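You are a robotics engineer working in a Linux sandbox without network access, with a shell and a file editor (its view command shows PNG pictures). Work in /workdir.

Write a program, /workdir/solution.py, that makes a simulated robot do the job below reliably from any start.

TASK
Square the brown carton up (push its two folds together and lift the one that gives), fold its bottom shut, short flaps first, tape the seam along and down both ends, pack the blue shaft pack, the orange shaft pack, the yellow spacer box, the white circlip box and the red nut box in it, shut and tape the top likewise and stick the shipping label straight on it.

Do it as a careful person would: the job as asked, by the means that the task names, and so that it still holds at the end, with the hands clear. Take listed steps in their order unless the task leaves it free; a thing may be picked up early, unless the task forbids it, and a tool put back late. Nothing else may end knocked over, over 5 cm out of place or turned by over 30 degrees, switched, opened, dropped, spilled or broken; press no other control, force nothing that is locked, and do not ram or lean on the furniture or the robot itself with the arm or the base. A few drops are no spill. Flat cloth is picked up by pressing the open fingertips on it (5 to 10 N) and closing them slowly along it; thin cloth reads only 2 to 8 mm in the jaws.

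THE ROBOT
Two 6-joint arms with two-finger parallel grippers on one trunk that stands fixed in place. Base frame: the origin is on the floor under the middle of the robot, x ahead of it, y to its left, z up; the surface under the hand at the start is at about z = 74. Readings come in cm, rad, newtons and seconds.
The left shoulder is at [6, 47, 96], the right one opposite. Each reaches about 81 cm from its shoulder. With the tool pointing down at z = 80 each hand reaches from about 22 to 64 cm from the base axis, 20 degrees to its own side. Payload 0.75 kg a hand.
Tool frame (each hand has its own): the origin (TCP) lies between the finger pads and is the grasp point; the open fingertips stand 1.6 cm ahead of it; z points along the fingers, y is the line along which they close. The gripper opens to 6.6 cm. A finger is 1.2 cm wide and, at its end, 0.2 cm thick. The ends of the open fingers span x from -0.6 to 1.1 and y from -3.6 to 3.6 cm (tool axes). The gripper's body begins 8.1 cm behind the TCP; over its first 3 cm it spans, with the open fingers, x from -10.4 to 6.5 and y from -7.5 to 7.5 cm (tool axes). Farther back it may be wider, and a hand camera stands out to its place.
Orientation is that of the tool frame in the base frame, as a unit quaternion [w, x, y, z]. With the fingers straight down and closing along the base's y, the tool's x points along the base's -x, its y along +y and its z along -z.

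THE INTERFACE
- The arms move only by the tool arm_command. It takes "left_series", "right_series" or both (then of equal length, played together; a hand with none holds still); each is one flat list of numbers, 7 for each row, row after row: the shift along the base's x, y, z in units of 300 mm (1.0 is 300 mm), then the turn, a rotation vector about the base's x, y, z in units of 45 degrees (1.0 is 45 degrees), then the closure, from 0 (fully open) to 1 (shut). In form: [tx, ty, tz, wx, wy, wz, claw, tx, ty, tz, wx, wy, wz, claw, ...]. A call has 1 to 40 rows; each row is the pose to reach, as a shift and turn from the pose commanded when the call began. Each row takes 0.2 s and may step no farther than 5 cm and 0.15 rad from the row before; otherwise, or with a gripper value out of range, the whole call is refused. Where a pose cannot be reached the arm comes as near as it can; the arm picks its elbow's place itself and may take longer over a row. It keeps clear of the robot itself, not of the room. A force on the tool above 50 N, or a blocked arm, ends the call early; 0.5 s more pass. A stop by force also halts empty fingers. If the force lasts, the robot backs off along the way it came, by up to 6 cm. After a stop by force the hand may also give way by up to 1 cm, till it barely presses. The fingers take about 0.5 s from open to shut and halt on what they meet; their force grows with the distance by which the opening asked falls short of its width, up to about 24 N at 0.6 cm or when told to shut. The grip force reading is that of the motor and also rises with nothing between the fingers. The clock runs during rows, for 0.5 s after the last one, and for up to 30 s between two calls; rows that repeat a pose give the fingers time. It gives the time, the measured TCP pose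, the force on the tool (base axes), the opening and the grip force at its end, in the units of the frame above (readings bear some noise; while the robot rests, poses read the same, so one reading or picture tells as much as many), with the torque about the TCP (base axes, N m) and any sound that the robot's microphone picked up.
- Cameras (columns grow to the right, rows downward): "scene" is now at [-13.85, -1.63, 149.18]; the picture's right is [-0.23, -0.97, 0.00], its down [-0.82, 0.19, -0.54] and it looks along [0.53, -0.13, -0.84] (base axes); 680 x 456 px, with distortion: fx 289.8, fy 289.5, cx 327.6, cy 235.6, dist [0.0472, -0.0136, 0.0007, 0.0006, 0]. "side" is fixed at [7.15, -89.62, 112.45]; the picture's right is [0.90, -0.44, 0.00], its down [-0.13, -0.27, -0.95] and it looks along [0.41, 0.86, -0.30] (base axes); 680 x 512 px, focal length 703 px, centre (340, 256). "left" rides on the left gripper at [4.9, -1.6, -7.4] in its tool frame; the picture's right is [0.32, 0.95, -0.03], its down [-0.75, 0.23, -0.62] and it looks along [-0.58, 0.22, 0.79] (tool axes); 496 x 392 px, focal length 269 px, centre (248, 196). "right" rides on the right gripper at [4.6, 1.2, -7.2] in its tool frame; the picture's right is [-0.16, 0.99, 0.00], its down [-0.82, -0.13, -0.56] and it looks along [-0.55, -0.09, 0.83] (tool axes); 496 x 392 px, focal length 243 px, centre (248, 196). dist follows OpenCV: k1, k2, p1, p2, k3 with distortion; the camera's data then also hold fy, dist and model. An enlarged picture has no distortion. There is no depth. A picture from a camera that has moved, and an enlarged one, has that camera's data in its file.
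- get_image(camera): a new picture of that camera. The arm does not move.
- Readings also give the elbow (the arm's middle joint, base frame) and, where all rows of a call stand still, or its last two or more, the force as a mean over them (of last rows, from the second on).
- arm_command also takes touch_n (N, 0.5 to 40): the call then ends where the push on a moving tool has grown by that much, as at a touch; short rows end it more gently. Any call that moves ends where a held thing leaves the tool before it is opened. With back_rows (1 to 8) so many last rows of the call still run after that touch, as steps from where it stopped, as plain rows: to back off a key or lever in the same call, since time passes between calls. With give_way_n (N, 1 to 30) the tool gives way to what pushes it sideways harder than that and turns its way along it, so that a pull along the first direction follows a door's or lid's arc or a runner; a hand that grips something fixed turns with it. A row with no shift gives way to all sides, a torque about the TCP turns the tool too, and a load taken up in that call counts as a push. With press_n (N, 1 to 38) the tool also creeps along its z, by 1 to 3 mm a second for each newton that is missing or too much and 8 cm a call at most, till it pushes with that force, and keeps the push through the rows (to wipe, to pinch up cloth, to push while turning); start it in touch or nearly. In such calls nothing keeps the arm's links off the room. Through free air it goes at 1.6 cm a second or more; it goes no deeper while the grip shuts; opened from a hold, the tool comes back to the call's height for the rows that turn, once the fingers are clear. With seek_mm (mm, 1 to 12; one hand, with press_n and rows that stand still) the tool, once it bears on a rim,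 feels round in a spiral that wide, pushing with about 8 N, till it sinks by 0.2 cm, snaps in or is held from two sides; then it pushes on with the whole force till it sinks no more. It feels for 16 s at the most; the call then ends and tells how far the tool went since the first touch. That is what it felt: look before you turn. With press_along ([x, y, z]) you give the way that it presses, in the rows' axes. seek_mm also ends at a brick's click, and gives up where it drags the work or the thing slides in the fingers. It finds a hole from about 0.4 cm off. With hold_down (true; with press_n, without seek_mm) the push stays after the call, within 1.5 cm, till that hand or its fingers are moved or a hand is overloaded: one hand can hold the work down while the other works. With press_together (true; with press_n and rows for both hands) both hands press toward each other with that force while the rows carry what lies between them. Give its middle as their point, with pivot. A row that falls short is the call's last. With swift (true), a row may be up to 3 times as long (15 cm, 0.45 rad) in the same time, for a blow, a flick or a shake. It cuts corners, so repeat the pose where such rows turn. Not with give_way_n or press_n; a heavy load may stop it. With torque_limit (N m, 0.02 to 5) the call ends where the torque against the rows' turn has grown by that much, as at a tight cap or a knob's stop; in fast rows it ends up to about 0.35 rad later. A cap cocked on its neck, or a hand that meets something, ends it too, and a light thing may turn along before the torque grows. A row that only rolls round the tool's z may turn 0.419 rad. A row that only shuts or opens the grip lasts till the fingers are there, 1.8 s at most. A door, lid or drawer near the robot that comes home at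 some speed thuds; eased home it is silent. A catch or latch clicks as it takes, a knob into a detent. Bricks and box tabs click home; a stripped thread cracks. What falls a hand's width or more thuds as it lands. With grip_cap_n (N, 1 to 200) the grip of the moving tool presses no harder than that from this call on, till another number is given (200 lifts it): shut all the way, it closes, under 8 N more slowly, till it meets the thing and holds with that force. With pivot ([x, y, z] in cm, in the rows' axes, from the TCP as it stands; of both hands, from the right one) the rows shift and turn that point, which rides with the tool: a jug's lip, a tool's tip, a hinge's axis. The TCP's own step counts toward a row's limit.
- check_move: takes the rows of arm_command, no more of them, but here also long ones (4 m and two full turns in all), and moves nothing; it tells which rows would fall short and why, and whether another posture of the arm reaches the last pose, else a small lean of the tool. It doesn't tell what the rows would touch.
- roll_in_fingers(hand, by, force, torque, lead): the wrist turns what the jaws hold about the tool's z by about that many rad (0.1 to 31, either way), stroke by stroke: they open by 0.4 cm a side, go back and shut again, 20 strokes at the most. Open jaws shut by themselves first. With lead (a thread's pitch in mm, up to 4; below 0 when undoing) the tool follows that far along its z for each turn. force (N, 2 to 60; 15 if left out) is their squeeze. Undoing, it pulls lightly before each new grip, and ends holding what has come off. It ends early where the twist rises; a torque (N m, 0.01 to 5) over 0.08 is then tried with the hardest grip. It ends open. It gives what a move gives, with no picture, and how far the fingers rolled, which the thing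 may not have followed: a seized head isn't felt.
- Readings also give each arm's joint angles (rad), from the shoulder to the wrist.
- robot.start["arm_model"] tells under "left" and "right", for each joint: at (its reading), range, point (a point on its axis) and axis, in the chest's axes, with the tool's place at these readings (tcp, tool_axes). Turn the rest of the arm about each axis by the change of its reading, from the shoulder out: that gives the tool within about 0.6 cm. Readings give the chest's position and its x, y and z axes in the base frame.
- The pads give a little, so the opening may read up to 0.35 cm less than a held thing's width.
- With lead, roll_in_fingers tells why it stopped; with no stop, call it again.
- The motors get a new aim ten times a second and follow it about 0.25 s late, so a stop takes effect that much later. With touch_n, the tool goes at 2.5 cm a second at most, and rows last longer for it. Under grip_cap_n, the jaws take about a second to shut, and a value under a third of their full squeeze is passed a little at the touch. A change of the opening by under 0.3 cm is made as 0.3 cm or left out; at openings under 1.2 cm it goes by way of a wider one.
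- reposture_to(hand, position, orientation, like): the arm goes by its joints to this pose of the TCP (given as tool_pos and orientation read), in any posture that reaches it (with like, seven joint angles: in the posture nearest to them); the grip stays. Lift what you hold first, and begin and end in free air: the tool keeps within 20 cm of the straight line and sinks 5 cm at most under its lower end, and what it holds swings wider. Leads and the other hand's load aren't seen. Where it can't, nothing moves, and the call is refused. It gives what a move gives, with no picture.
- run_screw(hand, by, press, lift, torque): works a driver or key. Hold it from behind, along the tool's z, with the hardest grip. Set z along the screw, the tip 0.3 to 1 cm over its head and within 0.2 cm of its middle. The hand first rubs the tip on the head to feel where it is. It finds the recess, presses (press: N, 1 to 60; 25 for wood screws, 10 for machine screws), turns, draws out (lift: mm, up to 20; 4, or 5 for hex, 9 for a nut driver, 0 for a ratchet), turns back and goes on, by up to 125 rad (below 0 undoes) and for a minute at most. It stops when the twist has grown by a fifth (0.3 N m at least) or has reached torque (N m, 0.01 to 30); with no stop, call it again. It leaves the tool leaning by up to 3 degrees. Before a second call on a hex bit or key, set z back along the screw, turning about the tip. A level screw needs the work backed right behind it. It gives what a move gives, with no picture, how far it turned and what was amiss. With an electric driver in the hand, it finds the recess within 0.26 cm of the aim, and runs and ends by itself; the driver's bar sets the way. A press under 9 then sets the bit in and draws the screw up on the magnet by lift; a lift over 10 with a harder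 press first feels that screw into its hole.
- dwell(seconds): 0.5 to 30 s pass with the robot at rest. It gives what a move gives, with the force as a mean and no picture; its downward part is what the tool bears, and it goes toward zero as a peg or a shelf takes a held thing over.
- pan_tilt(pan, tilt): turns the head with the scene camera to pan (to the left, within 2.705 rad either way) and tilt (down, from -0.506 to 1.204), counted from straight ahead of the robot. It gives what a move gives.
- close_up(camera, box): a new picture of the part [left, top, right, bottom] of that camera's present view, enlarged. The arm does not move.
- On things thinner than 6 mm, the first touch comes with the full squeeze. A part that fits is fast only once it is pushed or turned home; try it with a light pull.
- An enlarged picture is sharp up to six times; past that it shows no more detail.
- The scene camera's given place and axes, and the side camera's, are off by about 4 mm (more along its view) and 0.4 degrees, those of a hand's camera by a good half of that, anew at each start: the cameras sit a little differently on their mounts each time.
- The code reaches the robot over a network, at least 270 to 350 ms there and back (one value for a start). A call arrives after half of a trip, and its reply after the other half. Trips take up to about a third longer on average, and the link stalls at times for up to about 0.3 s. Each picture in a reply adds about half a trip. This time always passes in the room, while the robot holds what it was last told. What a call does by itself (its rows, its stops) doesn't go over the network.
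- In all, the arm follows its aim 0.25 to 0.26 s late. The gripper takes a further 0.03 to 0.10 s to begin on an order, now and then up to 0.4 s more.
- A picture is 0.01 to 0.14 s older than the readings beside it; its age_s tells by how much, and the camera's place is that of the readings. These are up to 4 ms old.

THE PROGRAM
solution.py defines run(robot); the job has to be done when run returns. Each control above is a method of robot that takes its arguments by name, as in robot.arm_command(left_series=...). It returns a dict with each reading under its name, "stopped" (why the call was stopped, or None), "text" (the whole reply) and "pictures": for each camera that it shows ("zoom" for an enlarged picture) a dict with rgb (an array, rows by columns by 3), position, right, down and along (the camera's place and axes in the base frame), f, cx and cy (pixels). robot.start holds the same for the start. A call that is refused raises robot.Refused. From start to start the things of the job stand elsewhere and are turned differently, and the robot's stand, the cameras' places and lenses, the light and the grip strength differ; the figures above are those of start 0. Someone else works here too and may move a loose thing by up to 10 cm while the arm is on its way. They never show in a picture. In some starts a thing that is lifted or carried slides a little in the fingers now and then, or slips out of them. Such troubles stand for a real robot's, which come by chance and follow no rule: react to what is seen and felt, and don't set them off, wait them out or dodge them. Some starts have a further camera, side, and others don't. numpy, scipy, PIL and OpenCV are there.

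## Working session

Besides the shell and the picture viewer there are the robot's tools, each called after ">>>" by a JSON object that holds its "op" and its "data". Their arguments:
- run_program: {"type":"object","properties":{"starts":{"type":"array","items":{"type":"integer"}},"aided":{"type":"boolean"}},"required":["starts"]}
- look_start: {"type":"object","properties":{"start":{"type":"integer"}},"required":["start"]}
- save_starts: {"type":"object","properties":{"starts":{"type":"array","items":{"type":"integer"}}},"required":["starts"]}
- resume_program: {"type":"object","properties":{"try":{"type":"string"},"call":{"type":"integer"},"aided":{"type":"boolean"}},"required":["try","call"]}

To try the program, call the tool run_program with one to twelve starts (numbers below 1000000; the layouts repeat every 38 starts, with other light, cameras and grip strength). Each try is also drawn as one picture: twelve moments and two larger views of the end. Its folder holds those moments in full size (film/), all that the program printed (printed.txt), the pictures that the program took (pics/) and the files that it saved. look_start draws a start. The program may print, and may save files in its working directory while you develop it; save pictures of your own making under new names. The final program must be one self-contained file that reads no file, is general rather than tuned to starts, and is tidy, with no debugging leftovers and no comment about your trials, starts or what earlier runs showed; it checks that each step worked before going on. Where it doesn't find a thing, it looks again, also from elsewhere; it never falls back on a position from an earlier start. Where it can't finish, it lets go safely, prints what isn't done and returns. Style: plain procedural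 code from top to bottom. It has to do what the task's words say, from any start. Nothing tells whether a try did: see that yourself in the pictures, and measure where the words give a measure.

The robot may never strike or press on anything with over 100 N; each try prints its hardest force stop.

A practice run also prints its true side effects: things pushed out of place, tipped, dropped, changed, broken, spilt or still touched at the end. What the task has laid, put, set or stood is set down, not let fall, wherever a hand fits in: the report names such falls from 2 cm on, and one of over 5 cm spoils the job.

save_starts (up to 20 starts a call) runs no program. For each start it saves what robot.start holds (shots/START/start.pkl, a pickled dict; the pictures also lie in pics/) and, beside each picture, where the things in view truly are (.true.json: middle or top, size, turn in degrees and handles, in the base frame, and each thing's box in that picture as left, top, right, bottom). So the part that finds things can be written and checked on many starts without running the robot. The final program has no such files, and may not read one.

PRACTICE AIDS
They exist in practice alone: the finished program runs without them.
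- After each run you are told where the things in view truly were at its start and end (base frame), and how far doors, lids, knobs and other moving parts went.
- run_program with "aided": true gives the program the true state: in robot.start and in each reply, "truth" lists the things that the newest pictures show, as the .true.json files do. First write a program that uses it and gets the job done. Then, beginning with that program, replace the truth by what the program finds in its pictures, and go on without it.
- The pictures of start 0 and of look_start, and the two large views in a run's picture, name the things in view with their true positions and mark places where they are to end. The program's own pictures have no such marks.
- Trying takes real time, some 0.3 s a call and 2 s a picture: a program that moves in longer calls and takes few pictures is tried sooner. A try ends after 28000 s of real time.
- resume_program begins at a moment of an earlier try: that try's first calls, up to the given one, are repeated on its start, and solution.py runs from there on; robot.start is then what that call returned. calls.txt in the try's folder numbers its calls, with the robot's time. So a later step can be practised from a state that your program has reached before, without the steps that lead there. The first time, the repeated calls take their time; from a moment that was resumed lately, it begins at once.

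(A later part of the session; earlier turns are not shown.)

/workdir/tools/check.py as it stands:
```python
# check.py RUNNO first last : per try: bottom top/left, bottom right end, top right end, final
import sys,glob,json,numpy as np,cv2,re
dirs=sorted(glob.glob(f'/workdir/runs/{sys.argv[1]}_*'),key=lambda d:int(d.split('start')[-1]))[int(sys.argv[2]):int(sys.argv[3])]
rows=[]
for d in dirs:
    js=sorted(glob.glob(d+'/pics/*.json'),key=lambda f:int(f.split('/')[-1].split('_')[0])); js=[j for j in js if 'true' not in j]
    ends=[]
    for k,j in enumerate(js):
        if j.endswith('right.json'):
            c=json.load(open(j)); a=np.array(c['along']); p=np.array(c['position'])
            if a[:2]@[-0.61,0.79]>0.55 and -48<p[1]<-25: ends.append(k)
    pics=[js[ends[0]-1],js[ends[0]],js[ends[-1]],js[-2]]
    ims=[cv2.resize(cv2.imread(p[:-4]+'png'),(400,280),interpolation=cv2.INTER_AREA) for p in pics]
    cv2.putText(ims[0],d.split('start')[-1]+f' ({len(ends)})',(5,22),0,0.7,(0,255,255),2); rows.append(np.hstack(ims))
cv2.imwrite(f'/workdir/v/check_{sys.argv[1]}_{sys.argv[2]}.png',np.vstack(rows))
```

View /workdir/v/a.png

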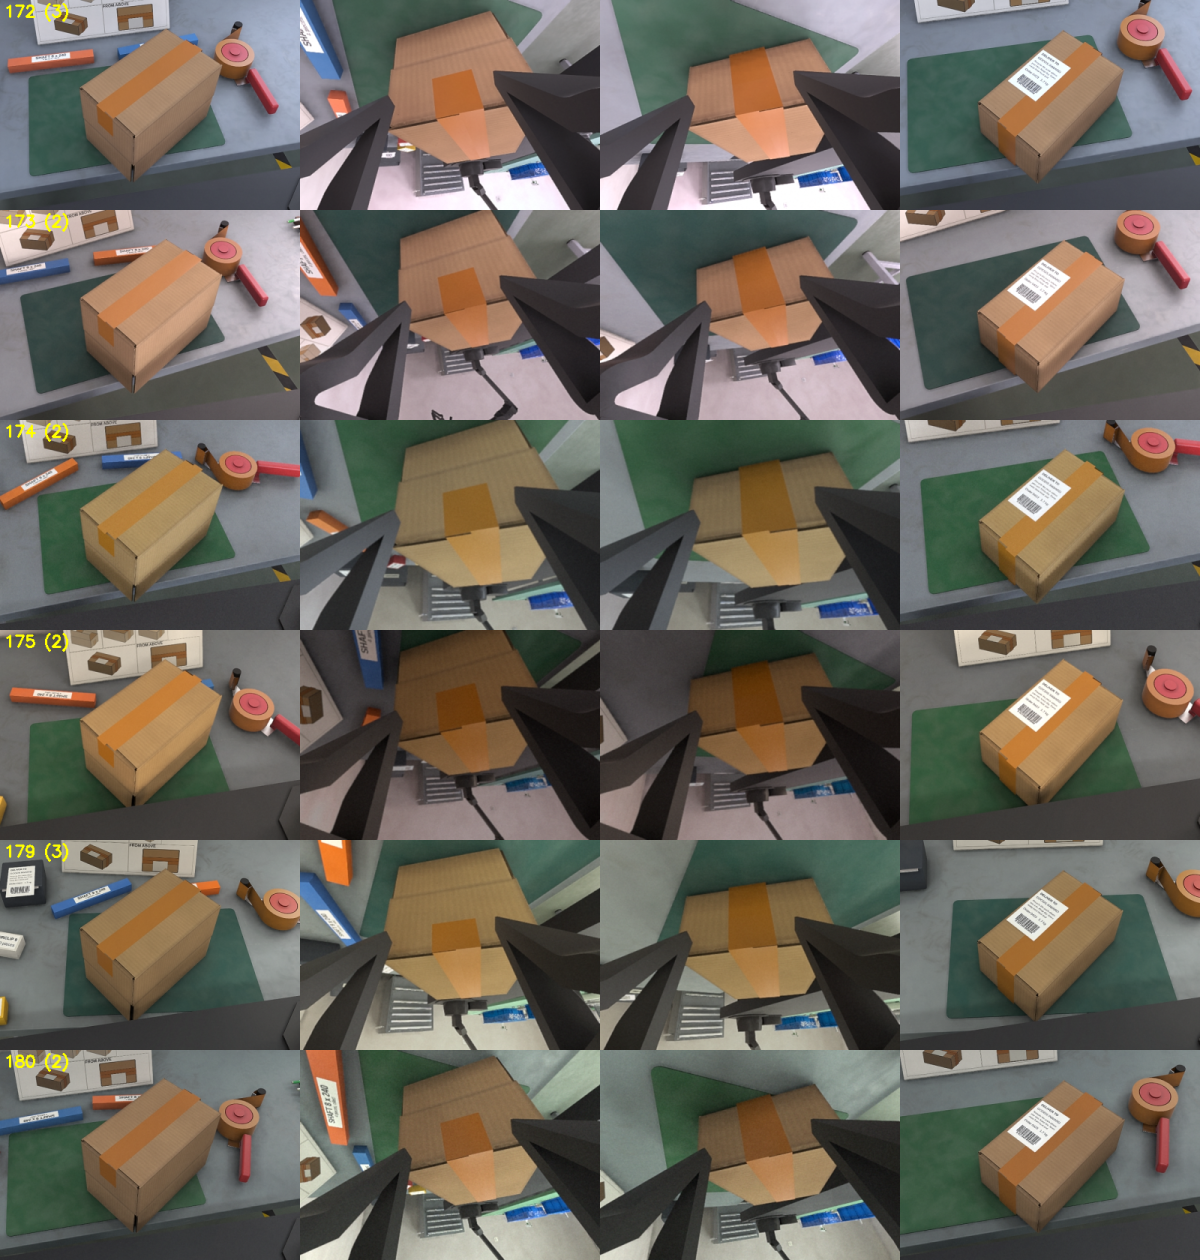

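>>> {"op": "run_program", "data": {"starts": [181,182,183,184,185,186,187,188,189,190,196,202]}}

```text
start 181: the program ran to its end; ended at 1535 s after 650 calls; force stops 0; side effects: none; picture: runs/134_start181/film.png
truly, at the start (base frame, cm): brown carton middle [41.4, -12.5, 73.9], turned -107.0 degrees; blue shaft pack middle [58.3, -39.5, 75.0], turned -104.0 degrees; brown carton inside top [37.1, -11.2, 82.1], turned -107.0 degrees; orange shaft pack middle [63.1, -6.0, 75.0], turned -111.0 degrees; yellow spacer box middle [32.9, 14.5, 75.4], turned 158.0 degrees; white circlip box middle [48.0, 27.0, 75.4], turned 87.0 degrees; red nut box middle [45.3, 10.9, 75.4], turned 59.0 degrees; shipping label middle [60.4, 18.5, 81.1], turned -109.0 degrees; brown carton front bottom flap middle [32.6, -9.8, 73.9], turned to 0.0 degrees (shut 90.0, open 0.0); brown carton left bottom flap middle [34.6, -4.7, 74.6], turned to 0.0 degrees (shut 90.0, open 0.0); brown carton left wall middle [43.0, -7.3, 74.6], turned to 2.0 degrees (shut 90.0, open 0.0); brown carton back bottom flap middle [27.9, -25.1, 74.9], turned to 0.0 degrees (shut 90.0, open 0.0); brown carton back wall middle [36.6, -27.8, 74.9], turned to 178.0 degrees (shut 90.0, open 0.0); brown carton front top flap middle [50.1, -15.2, 73.9], turned to 0.0 degrees (shut 90.0, open 0.0); brown carton left top flap middle [51.3, -9.9, 74.6], turned to 0.0 degrees (shut 90.0, open 0.0); brown carton right bottom flap middle [26.6, -30.5, 74.2], turned to -0.0 degrees (shut 90.0, open 0.0)
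truly, at the end (base frame, cm): brown carton middle [43.6, -12.1, 79.0], turned -54.0 degrees; blue shaft pack middle [39.3, -14.9, 75.9], turned -53.0 degrees; brown carton inside top [37.0, -16.9, 74.5], turned -54.0 degrees; orange shaft pack middle [34.8, -18.1, 75.9], turned -53.0 degrees; yellow spacer box middle [42.1, -23.3, 79.1], turned 126.0 degrees; white circlip box middle [32.1, -9.9, 79.1], turned -53.0 degrees; red nut box middle [37.2, -16.8, 79.1], turned -53.0 degrees; shipping label middle [40.0, -14.7, 84.3], turned -144.0 degrees; red tape gun middle [42.9, -60.3, 76.5], turned -16.0 degrees
truly, parts that move: brown carton front bottom flap turns from 90 (shut) to 0 (open) degrees: 0 at the start, 0 to 90.3 on the way, 90 at the end; brown carton left bottom flap turns from 90 (shut) to 0 (open) degrees: 0 at the start, -13.7 to 103.8 on the way, 89.7 at the end; brown carton left wall turns from 90 (shut) to 0 (open) degrees: 2 at the start, 2 to 99.2 on the way, 92 at the end; brown carton back bottom flap turns from 90 (shut) to 0 (open) degrees: 0 at the start, 0 to 90.3 on the way, 90 at the end; brown carton back wall turns from 90 (shut) to 0 (open) degrees: 178 at the start, 45 to 178 on the way, 88 at the end; brown carton front top flap turns from 90 (shut) to 0 (open) degrees: 0 at the start, -9.6 to 90.3 on the way, 90.2 at the end; brown carton left top flap turns from 90 (shut) to 0 (open) degrees: 0 at the start, -14.8 to 103.3 on the way, 89.9 at the end; brown carton right bottom flap turns from 90 (shut) to 0 (open) degrees: -0 at the start, -10.5 to 111.2 on the way, 89.7 at the end
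Trouble in making room: the yellow spacer box was moved.

start 182: the program ran to its end; ended at 1929 s after 762 calls; force stops 0; side effects: none; picture: runs/134_start182/film.png
truly, at the start (base frame, cm): brown carton middle [45.8, 2.0, 74.4], turned -83.0 degrees; blue shaft pack middle [66.9, -18.5, 75.4], turned 91.0 degrees; brown carton inside top [41.4, 1.4, 82.6], turned -83.0 degrees; orange shaft pack middle [66.9, 12.1, 75.4], turned 86.0 degrees; yellow spacer box middle [45.1, 41.6, 76.0], turned -65.0 degrees; white circlip box middle [38.8, 26.6, 76.0], turned -20.0 degrees; red nut box middle [34.9, 41.3, 76.0], turned -154.0 degrees; shipping label middle [57.6, 35.2, 81.5], turned -121.0 degrees; label feeder middle [59.8, 33.9, 77.8], turned -121.0 degrees; brown carton front bottom flap middle [36.7, 0.9, 74.4], turned to 0.0 degrees (shut 90.0, open 0.0); brown carton left bottom flap middle [36.5, 6.4, 75.1], turned to 0.0 degrees (shut 90.0, open 0.0); brown carton back bottom flap middle [38.6, -15.0, 75.3], turned to 0.0 degrees (shut 90.0, open 0.0); brown carton left wall middle [45.1, 7.5, 75.1], turned to 2.0 degrees (shut 90.0, open 0.0); brown carton back wall middle [47.7, -13.9, 75.3], turned to 178.0 degrees (shut 90.0, open 0.0); brown carton left top flap middle [53.8, 8.5, 75.1], turned to 0.0 degrees (shut 90.0, open 0.0); brown carton front top flap middle [54.9, 3.1, 74.4], turned to 0.0 degrees (shut 90.0, open 0.0)
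truly, at the end (base frame, cm): brown carton middle [47.3, -11.4, 79.5], turned -53.0 degrees; blue shaft pack middle [43.1, -14.4, 76.3], turned 127.0 degrees; brown carton inside top [40.7, -16.3, 75.0], turned -53.0 degrees; orange shaft pack middle [38.5, -17.5, 76.3], turned 127.0 degrees; yellow spacer box middle [35.6, -9.6, 79.7], turned -53.0 degrees; white circlip box middle [45.8, -23.0, 79.7], turned 127.0 degrees; red nut box middle [40.7, -16.4, 79.7], turned -53.0 degrees; shipping label middle [43.8, -13.7, 84.7], turned -142.0 degrees
truly, parts that move: brown carton front bottom flap turns from 90 (shut) to 0 (open) degrees: 0 at the start, -3.3 to 90.3 on the way, 90 at the end; brown carton left bottom flap turns from 90 (shut) to 0 (open) degrees: 0 at the start, -14.6 to 106.2 on the way, 89.7 at the end; brown carton back bottom flap turns from 90 (shut) to 0 (open) degrees: 0 at the start, -1.6 to 90.3 on the way, 90 at the end; brown carton left wall turns from 90 (shut) to 0 (open) degrees: 2 at the start, 2 to 98.9 on the way, 91.8 at the end; brown carton back wall turns from 90 (shut) to 0 (open) degrees: 178 at the start, 45 to 178 on the way, 88.2 at the end; brown carton left top flap turns from 90 (shut) to 0 (open) degrees: 0 at the start, -15.5 to 103.8 on the way, 89.9 at the end; brown carton front top flap turns from 90 (shut) to 0 (open) degrees: 0 at the start, -9.7 to 90.3 on the way, 90.2 at the end; brown carton back top flap turns from 90 (shut) to 0 (open) degrees: 0 at the start, -9.3 to 90.3 on the way, 90.1 at the end
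Trouble in shutting and taping its bottom: stopped in row 13 (left hand): the arm was blocked (hand on something outside); the commanded pose is now the measured one.
Trouble in shutting and taping its bottom: the left arm does not reach.

start 183: the program ran to its end; ended at 1599 s after 652 calls; force stops 0; side effects: none; picture: runs/134_start183/film.png
truly, at the start (base frame, cm): brown carton middle [41.9, -16.1, 74.1], turned -104.0 degrees; blue shaft pack middle [59.8, -41.5, 75.1], turned -103.0 degrees; brown carton inside top [37.6, -15.0, 82.2], turned -104.0 degrees; orange shaft pack middle [62.3, -12.0, 75.1], turned 90.0 degrees; yellow spacer box middle [38.9, 9.4, 75.7], turned -38.0 degrees; white circlip box middle [49.0, 7.4, 75.7], turned -90.0 degrees; red nut box middle [46.1, 20.0, 75.7], turned 141.0 degrees; shipping label middle [59.5, 13.5, 81.2], turned -104.0 degrees; brown carton front bottom flap middle [33.1, -13.9, 74.1], turned to 0.0 degrees (shut 90.0, open 0.0); brown carton left wall middle [43.3, -10.8, 74.7], turned to 2.0 degrees (shut 90.0, open 0.0); brown carton left bottom flap middle [34.8, -8.6, 74.7], turned to 0.0 degrees (shut 90.0, open 0.0); brown carton back wall middle [38.0, -31.6, 75.0], turned to 178.0 degrees (shut 90.0, open 0.0); brown carton back bottom flap middle [29.1, -29.4, 75.0], turned to 0.0 degrees (shut 90.0, open 0.0); brown carton front top flap middle [50.8, -18.4, 74.1], turned to 0.0 degrees (shut 90.0, open 0.0); brown carton left top flap middle [51.8, -12.9, 74.7], turned to 0.0 degrees (shut 90.0, open 0.0); brown carton back top flap middle [46.8, -33.9, 75.0], turned to 0.0 degrees (shut 90.0, open 0.0)
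truly, at the end (base frame, cm): brown carton middle [43.9, -11.0, 79.1], turned -53.0 degrees; blue shaft pack middle [34.9, -17.5, 76.0], turned 128.0 degrees; brown carton inside top [37.4, -15.9, 74.7], turned -53.0 degrees; orange shaft pack middle [39.3, -14.3, 76.0], turned 126.0 degrees; yellow spacer box middle [32.4, -8.8, 79.4], turned 126.0 degrees; white circlip box middle [42.3, -22.6, 79.4], turned 128.0 degrees; red nut box middle [37.4, -15.9, 79.4], turned 126.0 degrees; shipping label middle [40.5, -13.4, 84.4], turned -142.0 degrees; red tape gun middle [35.7, -59.5, 76.6], turned -61.0 degrees
truly, parts that move: brown carton front bottom flap turns from 90 (shut) to 0 (open) degrees: 0 at the start, 0 to 90.3 on the way, 90 at the end; brown carton left wall turns from 90 (shut) to 0 (open) degrees: 2 at the start, 2 to 98.5 on the way, 91.9 at the end; brown carton left bottom flap turns from 90 (shut) to 0 (open) degrees: 0 at the start, -14.9 to 103.3 on the way, 89.7 at the end; brown carton back wall turns from 90 (shut) to 0 (open) degrees: 178 at the start, 45 to 178 on the way, 88.1 at the end; brown carton back bottom flap turns from 90 (shut) to 0 (open) degrees: 0 at the start, -0.1 to 90.3 on the way, 90 at the end; brown carton front top flap turns from 90 (shut) to 0 (open) degrees: 0 at the start, -9.1 to 90.3 on the way, 90.2 at the end; brown carton left top flap turns from 90 (shut) to 0 (open) degrees: 0 at the start, -15.4 to 104.3 on the way, 89.9 at the end; brown carton back top flap turns from 90 (shut) to 0 (open) degrees: 0 at the start, -9.3 to 90.3 on the way, 90.1 at the end

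start 184: the program ran to its end; ended at 1578 s after 641 calls; force stops 0; side effects: none; picture: runs/134_start184/film.png
truly, at the start (base frame, cm): brown carton middle [42.4, 6.1, 73.9], turned -84.0 degrees; blue shaft pack middle [64.1, -13.4, 75.0], turned 85.0 degrees; brown carton inside top [38.0, 5.6, 82.1], turned -84.0 degrees; orange shaft pack middle [63.8, 13.6, 75.0], turned -76.0 degrees; yellow spacer box middle [33.2, 35.6, 75.5], turned 41.0 degrees; white circlip box middle [30.7, 24.4, 75.5], turned -158.0 degrees; red nut box middle [33.7, 45.1, 75.5], turned 36.0 degrees; shipping label middle [48.4, 40.0, 81.1], turned -84.0 degrees; stiff green lot card middle [45.2, -77.6, 77.2], turned -84.0 degrees; white comb middle [39.2, -75.8, 74.6], turned 8.0 degrees; card holder middle [45.2, -77.6, 74.6], turned -84.0 degrees; green-tipped shaft middle [50.4, -76.8, 76.0], turned -84.0 degrees; green-tipped shaft middle [53.7, -76.4, 76.0], turned 96.0 degrees; green-tipped shaft middle [57.0, -76.4, 76.0], turned -84.0 degrees; label feeder middle [51.0, 40.3, 77.3], turned -84.0 degrees; dark unground blank middle [60.3, -76.3, 76.1], turned -84.0 degrees
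truly, at the end (base frame, cm): brown carton middle [43.4, -12.3, 79.0], turned -52.0 degrees; blue shaft pack middle [34.6, -18.9, 75.9], turned 129.0 degrees; brown carton inside top [37.0, -17.4, 74.5], turned -52.0 degrees; orange shaft pack middle [38.8, -15.5, 75.9], turned -54.0 degrees; yellow spacer box middle [42.3, -24.2, 79.2], turned -53.0 degrees; white circlip box middle [31.7, -10.5, 79.2], turned 129.0 degrees; red nut box middle [36.9, -17.5, 79.2], turned 128.0 degrees; shipping label middle [39.7, -14.8, 84.2], turned -141.0 degrees
truly, parts that move: brown carton left bottom flap turns from 90 (shut) to 0 (open) degrees: 0 at the start, -16.4 to 105.9 on the way, 89.7 at the end; brown carton left wall turns from 90 (shut) to 0 (open) degrees: 2 at the start, 2 to 100.2 on the way, 91.9 at the end; brown carton left top flap turns from 90 (shut) to 0 (open) degrees: 0 at the start, -15.1 to 106 on the way, 89.9 at the end; brown carton front bottom flap turns from 90 (shut) to 0 (open) degrees: 0 at the start, 0 to 90.3 on the way, 90 at the end; brown carton front top flap turns from 90 (shut) to 0 (open) degrees: 0 at the start, -10 to 90.3 on the way, 90.2 at the end; brown carton back top flap turns from 90 (shut) to 0 (open) degrees: 0 at the start, -10 to 90.3 on the way, 90.1 at the end; brown carton back bottom flap turns from 90 (shut) to 0 (open) degrees: 0 at the start, 0 to 90.3 on the way, 90 at the end; brown carton back wall turns from 90 (shut) to 0 (open) degrees: 178 at the start, 45 to 178 on the way, 88.1 at the end

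start 185: the program ran to its end; ended at 1659 s after 703 calls; force stops 0; side effects: none; picture: runs/134_start185/film.png
truly, at the start (base frame, cm): brown carton middle [46.1, 3.7, 74.1], turned -95.0 degrees; blue shaft pack middle [68.8, 22.4, 75.2], turned 172.0 degrees; brown carton inside top [41.7, 4.1, 82.3], turned -95.0 degrees; orange shaft pack middle [61.2, -20.8, 75.2], turned -98.0 degrees; yellow spacer box middle [43.1, 23.8, 75.5], turned 157.0 degrees; white circlip box middle [43.3, 41.3, 75.5], turned -58.0 degrees; red nut box middle [33.7, 24.9, 75.5], turned 89.0 degrees; shipping label middle [58.5, 35.8, 81.3], turned -95.0 degrees; brown carton back bottom flap middle [35.7, -11.5, 75.1], turned to 0.0 degrees (shut 90.0, open 0.0); brown carton front bottom flap middle [37.0, 4.5, 74.1], turned to 0.0 degrees (shut 90.0, open 0.0); brown carton back wall middle [44.8, -12.2, 75.1], turned to 178.0 degrees (shut 90.0, open 0.0); brown carton right bottom flap middle [35.6, -17.0, 74.4], turned to -0.0 degrees (shut 90.0, open 0.0); brown carton left bottom flap middle [37.9, 9.9, 74.8], turned to 0.0 degrees (shut 90.0, open 0.0); brown carton right wall middle [44.3, -17.7, 74.4], turned to 2.0 degrees (shut 90.0, open 0.0); brown carton left wall middle [46.6, 9.2, 74.8], turned to 2.0 degrees (shut 90.0, open 0.0); brown carton back top flap middle [53.9, -13.0, 75.1], turned to 0.0 degrees (shut 90.0, open 0.0)
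truly, at the end (base frame, cm): brown carton middle [45.3, -12.5, 79.2], turned -52.0 degrees; blue shaft pack middle [40.7, -15.6, 76.1], turned 128.0 degrees; brown carton inside top [38.8, -17.5, 74.7], turned -52.0 degrees; orange shaft pack middle [36.5, -18.8, 76.1], turned -51.0 degrees; yellow spacer box middle [43.9, -24.1, 79.3], turned 128.0 degrees; white circlip box middle [33.6, -10.9, 79.3], turned -52.0 degrees; red nut box middle [38.8, -17.5, 79.3], turned -52.0 degrees; shipping label middle [41.6, -15.1, 84.5], turned -141.0 degrees
truly, parts that move: brown carton back bottom flap turns from 90 (shut) to 0 (open) degrees: 0 at the start, -1.1 to 90.3 on the way, 90 at the end; brown carton front bottom flap turns from 90 (shut) to 0 (open) degrees: 0 at the start, -0.5 to 90.3 on the way, 90 at the end; brown carton back wall turns from 90 (shut) to 0 (open) degrees: 178 at the start, 45 to 178 on the way, 87.9 at the end; brown carton right bottom flap turns from 90 (shut) to 0 (open) degrees: -0 at the start, -12.4 to 111 on the way, 89.7 at the end; brown carton left bottom flap turns from 90 (shut) to 0 (open) degrees: 0 at the start, -13.1 to 104 on the way, 89.7 at the end; brown carton right wall turns from 90 (shut) to 0 (open) degrees: 2 at the start, 2 to 135 on the way, 92.1 at the end; brown carton left wall turns from 90 (shut) to 0 (open) degrees: 2 at the start, 2 to 100 on the way, 92.1 at the end; brown carton back top flap turns from 90 (shut) to 0 (open) degrees: 0 at the start, -10.5 to 90.3 on the way, 90.1 at the end

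start 186: the program ran to its end; ended at 1684 s after 667 calls; force stops 0; side effects: none; picture: runs/134_start186/film.png
truly, at the start (base frame, cm): brown carton middle [42.0, -2.5, 74.9], turned -80.0 degrees; blue shaft pack middle [63.4, -21.8, 75.9], turned 95.0 degrees; brown carton inside top [37.7, -3.3, 83.1], turned -80.0 degrees; orange shaft pack middle [58.3, 9.8, 75.9], turned 97.0 degrees; yellow spacer box middle [32.0, 36.4, 76.4], turned -99.0 degrees; white circlip box middle [43.3, 18.8, 76.4], turned -48.0 degrees; red nut box middle [27.1, 21.4, 76.4], turned -143.0 degrees; shipping label middle [45.7, 31.7, 82.1], turned -80.0 degrees; label feeder middle [48.2, 32.2, 78.3], turned -80.0 degrees; brown carton front bottom flap middle [33.1, -4.1, 74.9], turned to 0.0 degrees (shut 90.0, open 0.0); brown carton left bottom flap middle [32.4, 1.4, 75.6], turned to 0.0 degrees (shut 90.0, open 0.0); brown carton left wall middle [41.1, 3.0, 75.6], turned to 2.0 degrees (shut 90.0, open 0.0); brown carton back bottom flap middle [35.9, -19.8, 75.9], turned to 0.0 degrees (shut 90.0, open 0.0); brown carton back wall middle [44.9, -18.2, 75.9], turned to 178.0 degrees (shut 90.0, open 0.0); brown carton front top flap middle [51.0, -0.8, 74.9], turned to 0.0 degrees (shut 90.0, open 0.0); brown carton left top flap middle [49.7, 4.5, 75.6], turned to 0.0 degrees (shut 90.0, open 0.0)
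truly, at the end (base frame, cm): brown carton middle [43.3, -11.3, 80.0], turned -53.0 degrees; blue shaft pack middle [34.6, -17.6, 76.9], turned -53.0 degrees; brown carton inside top [36.8, -16.2, 75.5], turned -53.0 degrees; orange shaft pack middle [38.7, -14.4, 76.9], turned 123.0 degrees; yellow spacer box middle [42.1, -22.9, 80.1], turned -53.0 degrees; white circlip box middle [36.6, -16.3, 80.1], turned 127.0 degrees; red nut box middle [32.0, -9.5, 80.1], turned 127.0 degrees; shipping label middle [39.5, -13.8, 85.2], turned -142.0 degrees
truly, parts that move: brown carton front bottom flap turns from 90 (shut) to 0 (open) degrees: 0 at the start, 0 to 90.3 on the way, 90 at the end; brown carton left bottom flap turns from 90 (shut) to 0 (open) degrees: 0 at the start, -15.1 to 101.9 on the way, 89.7 at the end; brown carton left wall turns from 90 (shut) to 0 (open) degrees: 2 at the start, 2 to 99.8 on the way, 91.7 at the end; brown carton back bottom flap turns from 90 (shut) to 0 (open) degrees: 0 at the start, 0 to 90.3 on the way, 90 at the end; brown carton back wall turns from 90 (shut) to 0 (open) degrees: 178 at the start, 45 to 178 on the way, 88.3 at the end; brown carton front top flap turns from 90 (shut) to 0 (open) degrees: 0 at the start, -9.4 to 90.3 on the way, 90.2 at the end; brown carton left top flap turns from 90 (shut) to 0 (open) degrees: 0 at the start, -14.9 to 102.3 on the way, 89.9 at the end; brown carton right bottom flap turns from 90 (shut) to 0 (open) degrees: -0 at the start, -14.9 to 109.8 on the way, 89.7 at the end

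start 187: the program ran to its end; ended at 1788 s after 737 calls; force stops 0; side effects: none; picture: runs/134_start187/film.png
truly, at the start (base frame, cm): brown carton middle [40.4, -11.9, 73.9], turned -97.0 degrees; blue shaft pack middle [58.0, -10.0, 74.9], turned -97.0 degrees; brown carton inside top [36.0, -11.4, 82.0], turned -97.0 degrees; orange shaft pack middle [55.1, -37.4, 74.9], turned -103.0 degrees; yellow spacer box middle [43.6, 26.1, 75.4], turned -114.0 degrees; white circlip box middle [40.7, 9.6, 75.4], turned 74.0 degrees; red nut box middle [32.5, 20.7, 75.4], turned -36.0 degrees; shipping label middle [53.9, 19.8, 81.0], turned -97.0 degrees; brown carton back wall middle [38.6, -27.8, 74.8], turned to 178.0 degrees (shut 90.0, open 0.0); brown carton back bottom flap middle [29.5, -26.7, 74.8], turned to 0.0 degrees (shut 90.0, open 0.0); brown carton front bottom flap middle [31.4, -10.8, 73.9], turned to 0.0 degrees (shut 90.0, open 0.0); brown carton left wall middle [41.1, -6.4, 74.5], turned to 2.0 degrees (shut 90.0, open 0.0); brown carton left bottom flap middle [32.4, -5.4, 74.5], turned to 0.0 degrees (shut 90.0, open 0.0); brown carton back top flap middle [47.6, -28.8, 74.8], turned to 0.0 degrees (shut 90.0, open 0.0); brown carton front top flap middle [49.5, -13.0, 73.9], turned to 0.0 degrees (shut 90.0, open 0.0); brown carton left top flap middle [49.8, -7.4, 74.5], turned to 0.0 degrees (shut 90.0, open 0.0)
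truly, at the end (base frame, cm): brown carton middle [44.3, -12.1, 78.9], turned -53.0 degrees; blue shaft pack middle [35.5, -18.7, 75.8], turned -53.0 degrees; brown carton inside top [37.8, -17.0, 74.5], turned -53.0 degrees; orange shaft pack middle [39.8, -15.4, 75.8], turned 129.0 degrees; yellow spacer box middle [43.2, -23.8, 79.1], turned -53.0 degrees; white circlip box middle [32.9, -10.3, 79.1], turned -53.0 degrees; red nut box middle [37.9, -17.3, 79.1], turned -53.0 degrees; shipping label middle [40.9, -14.5, 84.2], turned -142.0 degrees; red tape gun middle [41.9, -55.2, 76.4], turned -40.0 degrees
truly, parts that move: brown carton back wall turns from 90 (shut) to 0 (open) degrees: 178 at the start, 45 to 178 on the way, 89.5 at the end; brown carton back bottom flap turns from 90 (shut) to 0 (open) degrees: 0 at the start, 0 to 90.3 on the way, 90 at the end; brown carton front bottom flap turns from 90 (shut) to 0 (open) degrees: 0 at the start, 0 to 90.3 on the way, 90 at the end; brown carton left wall turns from 90 (shut) to 0 (open) degrees: 2 at the start, 2 to 99.4 on the way, 90.5 at the end; brown carton left bottom flap turns from 90 (shut) to 0 (open) degrees: 0 at the start, -15 to 104.6 on the way, 89.7 at the end; brown carton back top flap turns from 90 (shut) to 0 (open) degrees: 0 at the start, -9.6 to 90.3 on the way, 90.1 at the end; brown carton front top flap turns from 90 (shut) to 0 (open) degrees: 0 at the start, -9.5 to 90.3 on the way, 90.2 at the end; brown carton left top flap turns from 90 (shut) to 0 (open) degrees: 0 at the start, -15.2 to 104.1 on the way, 89.9 at the end
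Trouble in shutting and taping its bottom: the near flap has not come over.

start 188: the program ran to its end; ended at 1918 s after 795 calls; force stops 0; side effects: none; picture: runs/134_start188/film.png
truly, at the start (base frame, cm): brown carton middle [45.5, -17.2, 74.3], turned -94.0 degrees; blue shaft pack middle [63.4, -13.1, 75.3], turned -90.0 degrees; brown carton inside top [41.1, -16.9, 82.5], turned -94.0 degrees; orange shaft pack middle [63.3, -40.7, 75.3], turned -93.0 degrees; yellow spacer box middle [49.8, 1.6, 75.8], turned 168.0 degrees; white circlip box middle [47.2, 13.4, 75.7], turned 176.0 degrees; red nut box middle [34.3, 17.7, 75.7], turned 33.0 degrees; shipping label middle [57.4, 15.1, 81.5], turned -94.0 degrees; brown carton front bottom flap middle [36.4, -16.5, 74.3], turned to 0.0 degrees (shut 90.0, open 0.0); brown carton left bottom flap middle [37.2, -11.1, 75.0], turned to 0.0 degrees (shut 90.0, open 0.0); brown carton back bottom flap middle [35.3, -32.5, 75.3], turned to 0.0 degrees (shut 90.0, open 0.0); brown carton left wall middle [45.9, -11.7, 75.0], turned to 2.0 degrees (shut 90.0, open 0.0); brown carton back wall middle [44.4, -33.1, 75.3], turned to 178.0 degrees (shut 90.0, open 0.0); brown carton right bottom flap middle [35.3, -38.0, 74.6], turned to -0.0 degrees (shut 90.0, open 0.0); label feeder middle [60.0, 14.9, 77.7], turned -94.0 degrees; brown carton front top flap middle [54.6, -17.8, 74.3], turned to 0.0 degrees (shut 90.0, open 0.0)
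truly, at the end (base frame, cm): brown carton middle [46.0, -11.9, 79.4], turned -53.0 degrees; blue shaft pack middle [36.8, -18.8, 76.3], turned 129.0 degrees; brown carton inside top [39.5, -16.8, 74.9], turned -53.0 degrees; orange shaft pack middle [41.3, -15.2, 76.3], turned -54.0 degrees; yellow spacer box middle [34.8, -10.2, 79.4], turned 127.0 degrees; white circlip box middle [39.6, -17.3, 79.4], turned -54.0 degrees; red nut box middle [44.7, -23.9, 79.4], turned 127.0 degrees; shipping label middle [42.5, -14.5, 84.6], turned -141.0 degrees; red tape gun middle [48.8, -59.6, 76.8], turned -47.0 degrees
truly, parts that move: brown carton front bottom flap turns from 90 (shut) to 0 (open) degrees: 0 at the start, -3.8 to 90.3 on the way, 90 at the end; brown carton left bottom flap turns from 90 (shut) to 0 (open) degrees: 0 at the start, -14.3 to 101.8 on the way, 89.7 at the end; brown carton back bottom flap turns from 90 (shut) to 0 (open) degrees: 0 at the start, -4.3 to 90.3 on the way, 90 at the end; brown carton left wall turns from 90 (shut) to 0 (open) degrees: 2 at the start, 2 to 97.9 on the way, 90.1 at the end; brown carton back wall turns from 90 (shut) to 0 (open) degrees: 178 at the start, 45 to 178 on the way, 89.9 at the end; brown carton right bottom flap turns from 90 (shut) to 0 (open) degrees: -0 at the start, -14.5 to 110.8 on the way, 89.7 at the end; brown carton front top flap turns from 90 (shut) to 0 (open) degrees: 0 at the start, -9.2 to 90.3 on the way, 90.2 at the end; brown carton left top flap turns from 90 (shut) to 0 (open) degrees: 0 at the start, -15.4 to 101.6 on the way, 89.9 at the end
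Trouble in making room: stopped in row 4 (left hand): the held thing left the tool; the commanded pose is now the measured one.

start 189: the program ran to its end; ended at 1695 s after 706 calls; force stops 0; side effects: none; picture: runs/134_start189/film.png
truly, at the start (base frame, cm): brown carton middle [46.4, -18.2, 73.5], turned -108.0 degrees; blue shaft pack middle [66.9, -14.9, 74.5], turned -89.0 degrees; brown carton inside top [42.1, -16.9, 81.6], turned -108.0 degrees; orange shaft pack middle [59.4, -37.6, 74.5], turned -97.0 degrees; yellow spacer box middle [42.6, 4.3, 75.0], turned -53.0 degrees; white circlip box middle [42.9, 24.3, 75.0], turned -30.0 degrees; red nut box middle [44.8, 13.0, 75.0], turned -11.0 degrees; shipping label middle [65.3, 13.4, 80.6], turned -141.0 degrees; brown carton left bottom flap middle [39.7, -10.3, 74.1], turned to 0.0 degrees (shut 90.0, open 0.0); brown carton back wall middle [41.5, -33.5, 74.4], turned to 178.0 degrees (shut 90.0, open 0.0); brown carton back bottom flap middle [32.8, -30.7, 74.4], turned to 0.0 degrees (shut 90.0, open 0.0); brown carton back top flap middle [50.2, -36.3, 74.4], turned to 0.0 degrees (shut 90.0, open 0.0); brown carton right bottom flap middle [31.5, -36.1, 73.7], turned to -0.0 degrees (shut 90.0, open 0.0); brown carton front bottom flap middle [37.7, -15.5, 73.5], turned to 0.0 degrees (shut 90.0, open 0.0); brown carton left wall middle [48.1, -13.0, 74.1], turned to 2.0 degrees (shut 90.0, open 0.0); brown carton front top flap middle [55.1, -21.0, 73.5], turned to 0.0 degrees (shut 90.0, open 0.0)
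truly, at the end (base frame, cm): brown carton middle [45.4, -12.2, 78.5], turned -52.0 degrees; blue shaft pack middle [36.1, -19.2, 75.4], turned -52.0 degrees; brown carton inside top [38.9, -17.2, 74.1], turned -52.0 degrees; orange shaft pack middle [40.8, -15.7, 75.4], turned 128.0 degrees; yellow spacer box middle [44.2, -24.1, 78.7], turned 128.0 degrees; white circlip box middle [33.5, -10.6, 78.7], turned -52.0 degrees; red nut box middle [38.8, -17.4, 78.7], turned 127.0 degrees; shipping label middle [41.7, -14.6, 83.8], turned -141.0 degrees; red tape gun middle [38.9, -64.4, 76.0], turned 52.0 degrees
truly, parts that move: brown carton left bottom flap turns from 90 (shut) to 0 (open) degrees: 0 at the start, -14.6 to 103.5 on the way, 89.7 at the end; brown carton back wall turns from 90 (shut) to 0 (open) degrees: 178 at the start, 45 to 178 on the way, 87.9 at the end; brown carton back bottom flap turns from 90 (shut) to 0 (open) degrees: 0 at the start, -0.1 to 90.3 on the way, 90 at the end; brown carton back top flap turns from 90 (shut) to 0 (open) degrees: 0 at the start, -9.9 to 90.3 on the way, 90.1 at the end; brown carton right bottom flap turns from 90 (shut) to 0 (open) degrees: -0 at the start, -10.7 to 110.9 on the way, 89.7 at the end; brown carton front bottom flap turns from 90 (shut) to 0 (open) degrees: 0 at the start, 0 to 90.3 on the way, 90 at the end; brown carton left wall turns from 90 (shut) to 0 (open) degrees: 2 at the start, 2 to 97.5 on the way, 92.1 at the end; brown carton front top flap turns from 90 (shut) to 0 (open) degrees: 0 at the start, -10 to 90.3 on the way, 90.2 at the end

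start 190: the program ran to its end; ended at 1658 s after 673 calls; force stops 0; side effects: none; picture: runs/134_start190/film.png
truly, at the start (base frame, cm): brown carton middle [36.7, -8.2, 74.2], turned -94.0 degrees; blue shaft pack middle [55.3, -0.3, 75.2], turned -95.0 degrees; brown carton inside top [32.2, -7.9, 82.4], turned -94.0 degrees; orange shaft pack middle [54.6, -30.7, 75.2], turned -88.0 degrees; yellow spacer box middle [45.1, 12.3, 75.6], turned -38.0 degrees; white circlip box middle [31.0, 12.9, 75.6], turned -176.0 degrees; red nut box middle [32.3, 32.5, 75.6], turned 102.0 degrees; shipping label middle [48.8, 24.0, 81.3], turned -94.0 degrees; label feeder middle [51.4, 23.8, 77.6], turned -94.0 degrees; brown carton back wall middle [35.5, -24.2, 75.2], turned to 178.0 degrees (shut 90.0, open 0.0); brown carton front bottom flap middle [27.5, -7.5, 74.2], turned to 0.0 degrees (shut 90.0, open 0.0); brown carton back bottom flap middle [26.4, -23.5, 75.2], turned to 0.0 degrees (shut 90.0, open 0.0); brown carton left wall middle [37.1, -2.7, 74.9], turned to 2.0 degrees (shut 90.0, open 0.0); brown carton left bottom flap middle [28.3, -2.1, 74.9], turned to 0.0 degrees (shut 90.0, open 0.0); brown carton front top flap middle [45.8, -8.9, 74.2], turned to 0.0 degrees (shut 90.0, open 0.0); brown carton back top flap middle [44.6, -24.8, 75.2], turned to 0.0 degrees (shut 90.0, open 0.0)
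truly, at the end (base frame, cm): brown carton middle [42.3, -11.9, 79.3], turned -52.0 degrees; blue shaft pack middle [33.2, -18.7, 76.2], turned 128.0 degrees; brown carton inside top [35.8, -16.9, 74.8], turned -52.0 degrees; orange shaft pack middle [37.6, -15.2, 76.2], turned 128.0 degrees; yellow spacer box middle [30.8, -9.8, 79.3], turned -53.0 degrees; white circlip box middle [41.1, -23.5, 79.3], turned 128.0 degrees; red nut box middle [36.2, -16.9, 79.3], turned 128.0 degrees; shipping label middle [38.8, -14.3, 84.5], turned -141.0 degrees; red tape gun middle [38.0, -53.6, 76.7], turned 51.0 degrees
truly, parts that move: brown carton back wall turns from 90 (shut) to 0 (open) degrees: 178 at the start, 45 to 178 on the way, 88 at the end; brown carton front bottom flap turns from 90 (shut) to 0 (open) degrees: 0 at the start, 0 to 90.3 on the way, 90 at the end; brown carton back bottom flap turns from 90 (shut) to 0 (open) degrees: 0 at the start, 0 to 90.3 on the way, 90 at the end; brown carton left wall turns from 90 (shut) to 0 (open) degrees: 2 at the start, 2 to 99 on the way, 92 at the end; brown carton left bottom flap turns from 90 (shut) to 0 (open) degrees: 0 at the start, -14.2 to 104 on the way, 89.7 at the end; brown carton front top flap turns from 90 (shut) to 0 (open) degrees: 0 at the start, -9.9 to 90.3 on the way, 90.2 at the end; brown carton back top flap turns from 90 (shut) to 0 (open) degrees: 0 at the start, -10.4 to 90.3 on the way, 90.1 at the end; brown carton left top flap turns from 90 (shut) to 0 (open) degrees: 0 at the start, -15.4 to 105.6 on the way, 89.9 at the end

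start 196: the program ran to its end; ended at 1653 s after 699 calls; force stops 1, the hardest at 50 N; side effects: none; picture: runs/134_start196/film.png
truly, at the start (base frame, cm): brown carton middle [35.9, -2.7, 74.3], turned -94.0 degrees; blue shaft pack middle [57.8, -25.1, 75.3], turned -98.0 degrees; brown carton inside top [31.5, -2.4, 82.5], turned -94.0 degrees; orange shaft pack middle [67.7, 14.0, 75.3], turned 170.0 degrees; yellow spacer box middle [52.2, 26.2, 75.8], turned 72.0 degrees; white circlip box middle [33.4, 34.5, 75.8], turned -105.0 degrees; red nut box middle [48.3, 16.9, 75.8], turned -128.0 degrees; shipping label middle [64.1, 26.7, 81.4], turned -105.0 degrees; brown carton front bottom flap middle [26.8, -2.1, 74.3], turned to 0.0 degrees (shut 90.0, open 0.0); brown carton back bottom flap middle [25.8, -18.1, 75.3], turned to 0.0 degrees (shut 90.0, open 0.0); brown carton left bottom flap middle [27.5, 3.4, 75.0], turned to 0.0 degrees (shut 90.0, open 0.0); brown carton left wall middle [36.3, 2.8, 75.0], turned to 2.0 degrees (shut 90.0, open 0.0); brown carton back wall middle [34.9, -18.6, 75.3], turned to 178.0 degrees (shut 90.0, open 0.0); brown carton left top flap middle [45.0, 2.3, 75.0], turned to 0.0 degrees (shut 90.0, open 0.0); brown carton front top flap middle [45.0, -3.3, 74.3], turned to 0.0 degrees (shut 90.0, open 0.0); brown carton back top flap middle [44.0, -19.2, 75.3], turned to 0.0 degrees (shut 90.0, open 0.0)
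truly, at the end (base frame, cm): brown carton middle [43.7, -12.0, 79.4], turned -52.0 degrees; blue shaft pack middle [39.6, -15.6, 76.3], turned -53.0 degrees; brown carton inside top [37.2, -17.0, 74.9], turned -52.0 degrees; orange shaft pack middle [35.2, -18.5, 76.3], turned 129.0 degrees; yellow spacer box middle [42.5, -23.9, 79.5], turned -52.0 degrees; white circlip box middle [32.0, -10.4, 79.5], turned -52.0 degrees; red nut box middle [37.2, -17.3, 79.5], turned -52.0 degrees; shipping label middle [40.2, -14.7, 84.6], turned -142.0 degrees; red tape gun middle [42.0, -47.7, 76.8], turned -31.0 degrees
truly, parts that move: brown carton front bottom flap turns from 90 (shut) to 0 (open) degrees: 0 at the start, 0 to 90.3 on the way, 90 at the end; brown carton back bottom flap turns from 90 (shut) to 0 (open) degrees: 0 at the start, 0 to 90.3 on the way, 90 at the end; brown carton left bottom flap turns from 90 (shut) to 0 (open) degrees: 0 at the start, -16.8 to 102.3 on the way, 89.7 at the end; brown carton left wall turns from 90 (shut) to 0 (open) degrees: 2 at the start, 2 to 98.9 on the way, 90 at the end; brown carton back wall turns from 90 (shut) to 0 (open) degrees: 178 at the start, 45 to 178 on the way, 90 at the end; brown carton left top flap turns from 90 (shut) to 0 (open) degrees: 0 at the start, -16.2 to 103.4 on the way, 89.9 at the end; brown carton front top flap turns from 90 (shut) to 0 (open) degrees: 0 at the start, -9.4 to 90.3 on the way, 90.2 at the end; brown carton back top flap turns from 90 (shut) to 0 (open) degrees: 0 at the start, -10.1 to 90.3 on the way, 90.1 at the end
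Trouble in packing the orange shaft pack: stopped in row 1 (left hand): the force on the tool passed its limit at 50 N (the readings are from after the stop); the commanded pose is now the measured one.

start 202: the program ran to its end; ended at 1566 s after 643 calls; force stops 0; side effects: none; picture: runs/134_start202/film.png
truly, at the start (base frame, cm): brown carton middle [41.9, -8.7, 74.7], turned -103.0 degrees; blue shaft pack middle [56.8, -33.9, 75.7], turned 77.0 degrees; brown carton inside top [37.5, -7.7, 82.9], turned -103.0 degrees; orange shaft pack middle [61.0, -3.9, 75.7], turned 74.0 degrees; yellow spacer box middle [48.1, 18.1, 76.2], turned -107.0 degrees; white circlip box middle [31.9, 14.9, 76.2], turned -102.0 degrees; red nut box middle [39.8, 29.0, 76.2], turned -145.0 degrees; shipping label middle [58.9, 21.2, 81.9], turned -103.0 degrees; brown carton left bottom flap middle [34.6, -1.4, 75.4], turned to 0.0 degrees (shut 90.0, open 0.0); brown carton front bottom flap middle [33.0, -6.6, 74.7], turned to 0.0 degrees (shut 90.0, open 0.0); brown carton left wall middle [43.1, -3.4, 75.4], turned to 2.0 degrees (shut 90.0, open 0.0); brown carton back bottom flap middle [29.3, -22.2, 75.7], turned to 0.0 degrees (shut 90.0, open 0.0); label feeder middle [61.4, 20.6, 78.1], turned -103.0 degrees; brown carton back wall middle [38.2, -24.3, 75.7], turned to 178.0 degrees (shut 90.0, open 0.0); brown carton left top flap middle [51.7, -5.4, 75.4], turned to 0.0 degrees (shut 90.0, open 0.0); brown carton front top flap middle [50.8, -10.8, 74.7], turned to 0.0 degrees (shut 90.0, open 0.0)
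truly, at the end (base frame, cm): brown carton middle [44.1, -11.9, 79.8], turned -52.0 degrees; blue shaft pack middle [39.9, -15.1, 76.7], turned -52.0 degrees; brown carton inside top [37.6, -16.9, 75.3], turned -52.0 degrees; orange shaft pack middle [35.7, -18.2, 76.7], turned 127.0 degrees; yellow spacer box middle [42.9, -23.8, 79.9], turned 128.0 degrees; white circlip box middle [32.4, -10.4, 79.9], turned 128.0 degrees; red nut box middle [37.7, -17.1, 79.9], turned -52.0 degrees; shipping label middle [40.5, -14.5, 85.0], turned -141.0 degrees; red tape gun middle [36.4, -50.3, 77.2], turned -57.0 degrees
truly, parts that move: brown carton left bottom flap turns from 90 (shut) to 0 (open) degrees: 0 at the start, -15.9 to 103.1 on the way, 89.7 at the end; brown carton front bottom flap turns from 90 (shut) to 0 (open) degrees: 0 at the start, 0 to 90.3 on the way, 90 at the end; brown carton left wall turns from 90 (shut) to 0 (open) degrees: 2 at the start, 2 to 98.1 on the way, 90.7 at the end; brown carton back bottom flap turns from 90 (shut) to 0 (open) degrees: 0 at the start, 0 to 90.3 on the way, 90 at the end; brown carton back wall turns from 90 (shut) to 0 (open) degrees: 178 at the start, 45 to 178 on the way, 89.3 at the end; brown carton left top flap turns from 90 (shut) to 0 (open) degrees: 0 at the start, -15.4 to 102.4 on the way, 89.9 at the end; brown carton front top flap turns from 90 (shut) to 0 (open) degrees: 0 at the start, -9.5 to 90.3 on the way, 90.2 at the end; brown carton back top flap turns from 90 (shut) to 0 (open) degrees: 0 at the start, -9.7 to 90.3 on the way, 90.1 at the end
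```

```bash
cd /workdir; cat > tools/sheet.sh <<'EOF'
#!/bin/bash
cd /workdir; python3 tools/check.py $1 0 6; python3 tools/check.py $1 6 12; python3 - $1 <<'E'
import cv2,sys
for k,n in ((0,'a'),(6,'b')):
    cv2.imwrite(f'/workdir/v/{n}.png',cv2.resize(cv2.imread(f'/workdir/v/check_{sys.argv[1]}_{k}.png'),None,fx=0.7,fy=0.7,interpolation=cv2.INTER_AREA))
E
EOF
chmod +x tools/sheet.sh; tools/sheet.sh 134
```

```text
(no output)
```

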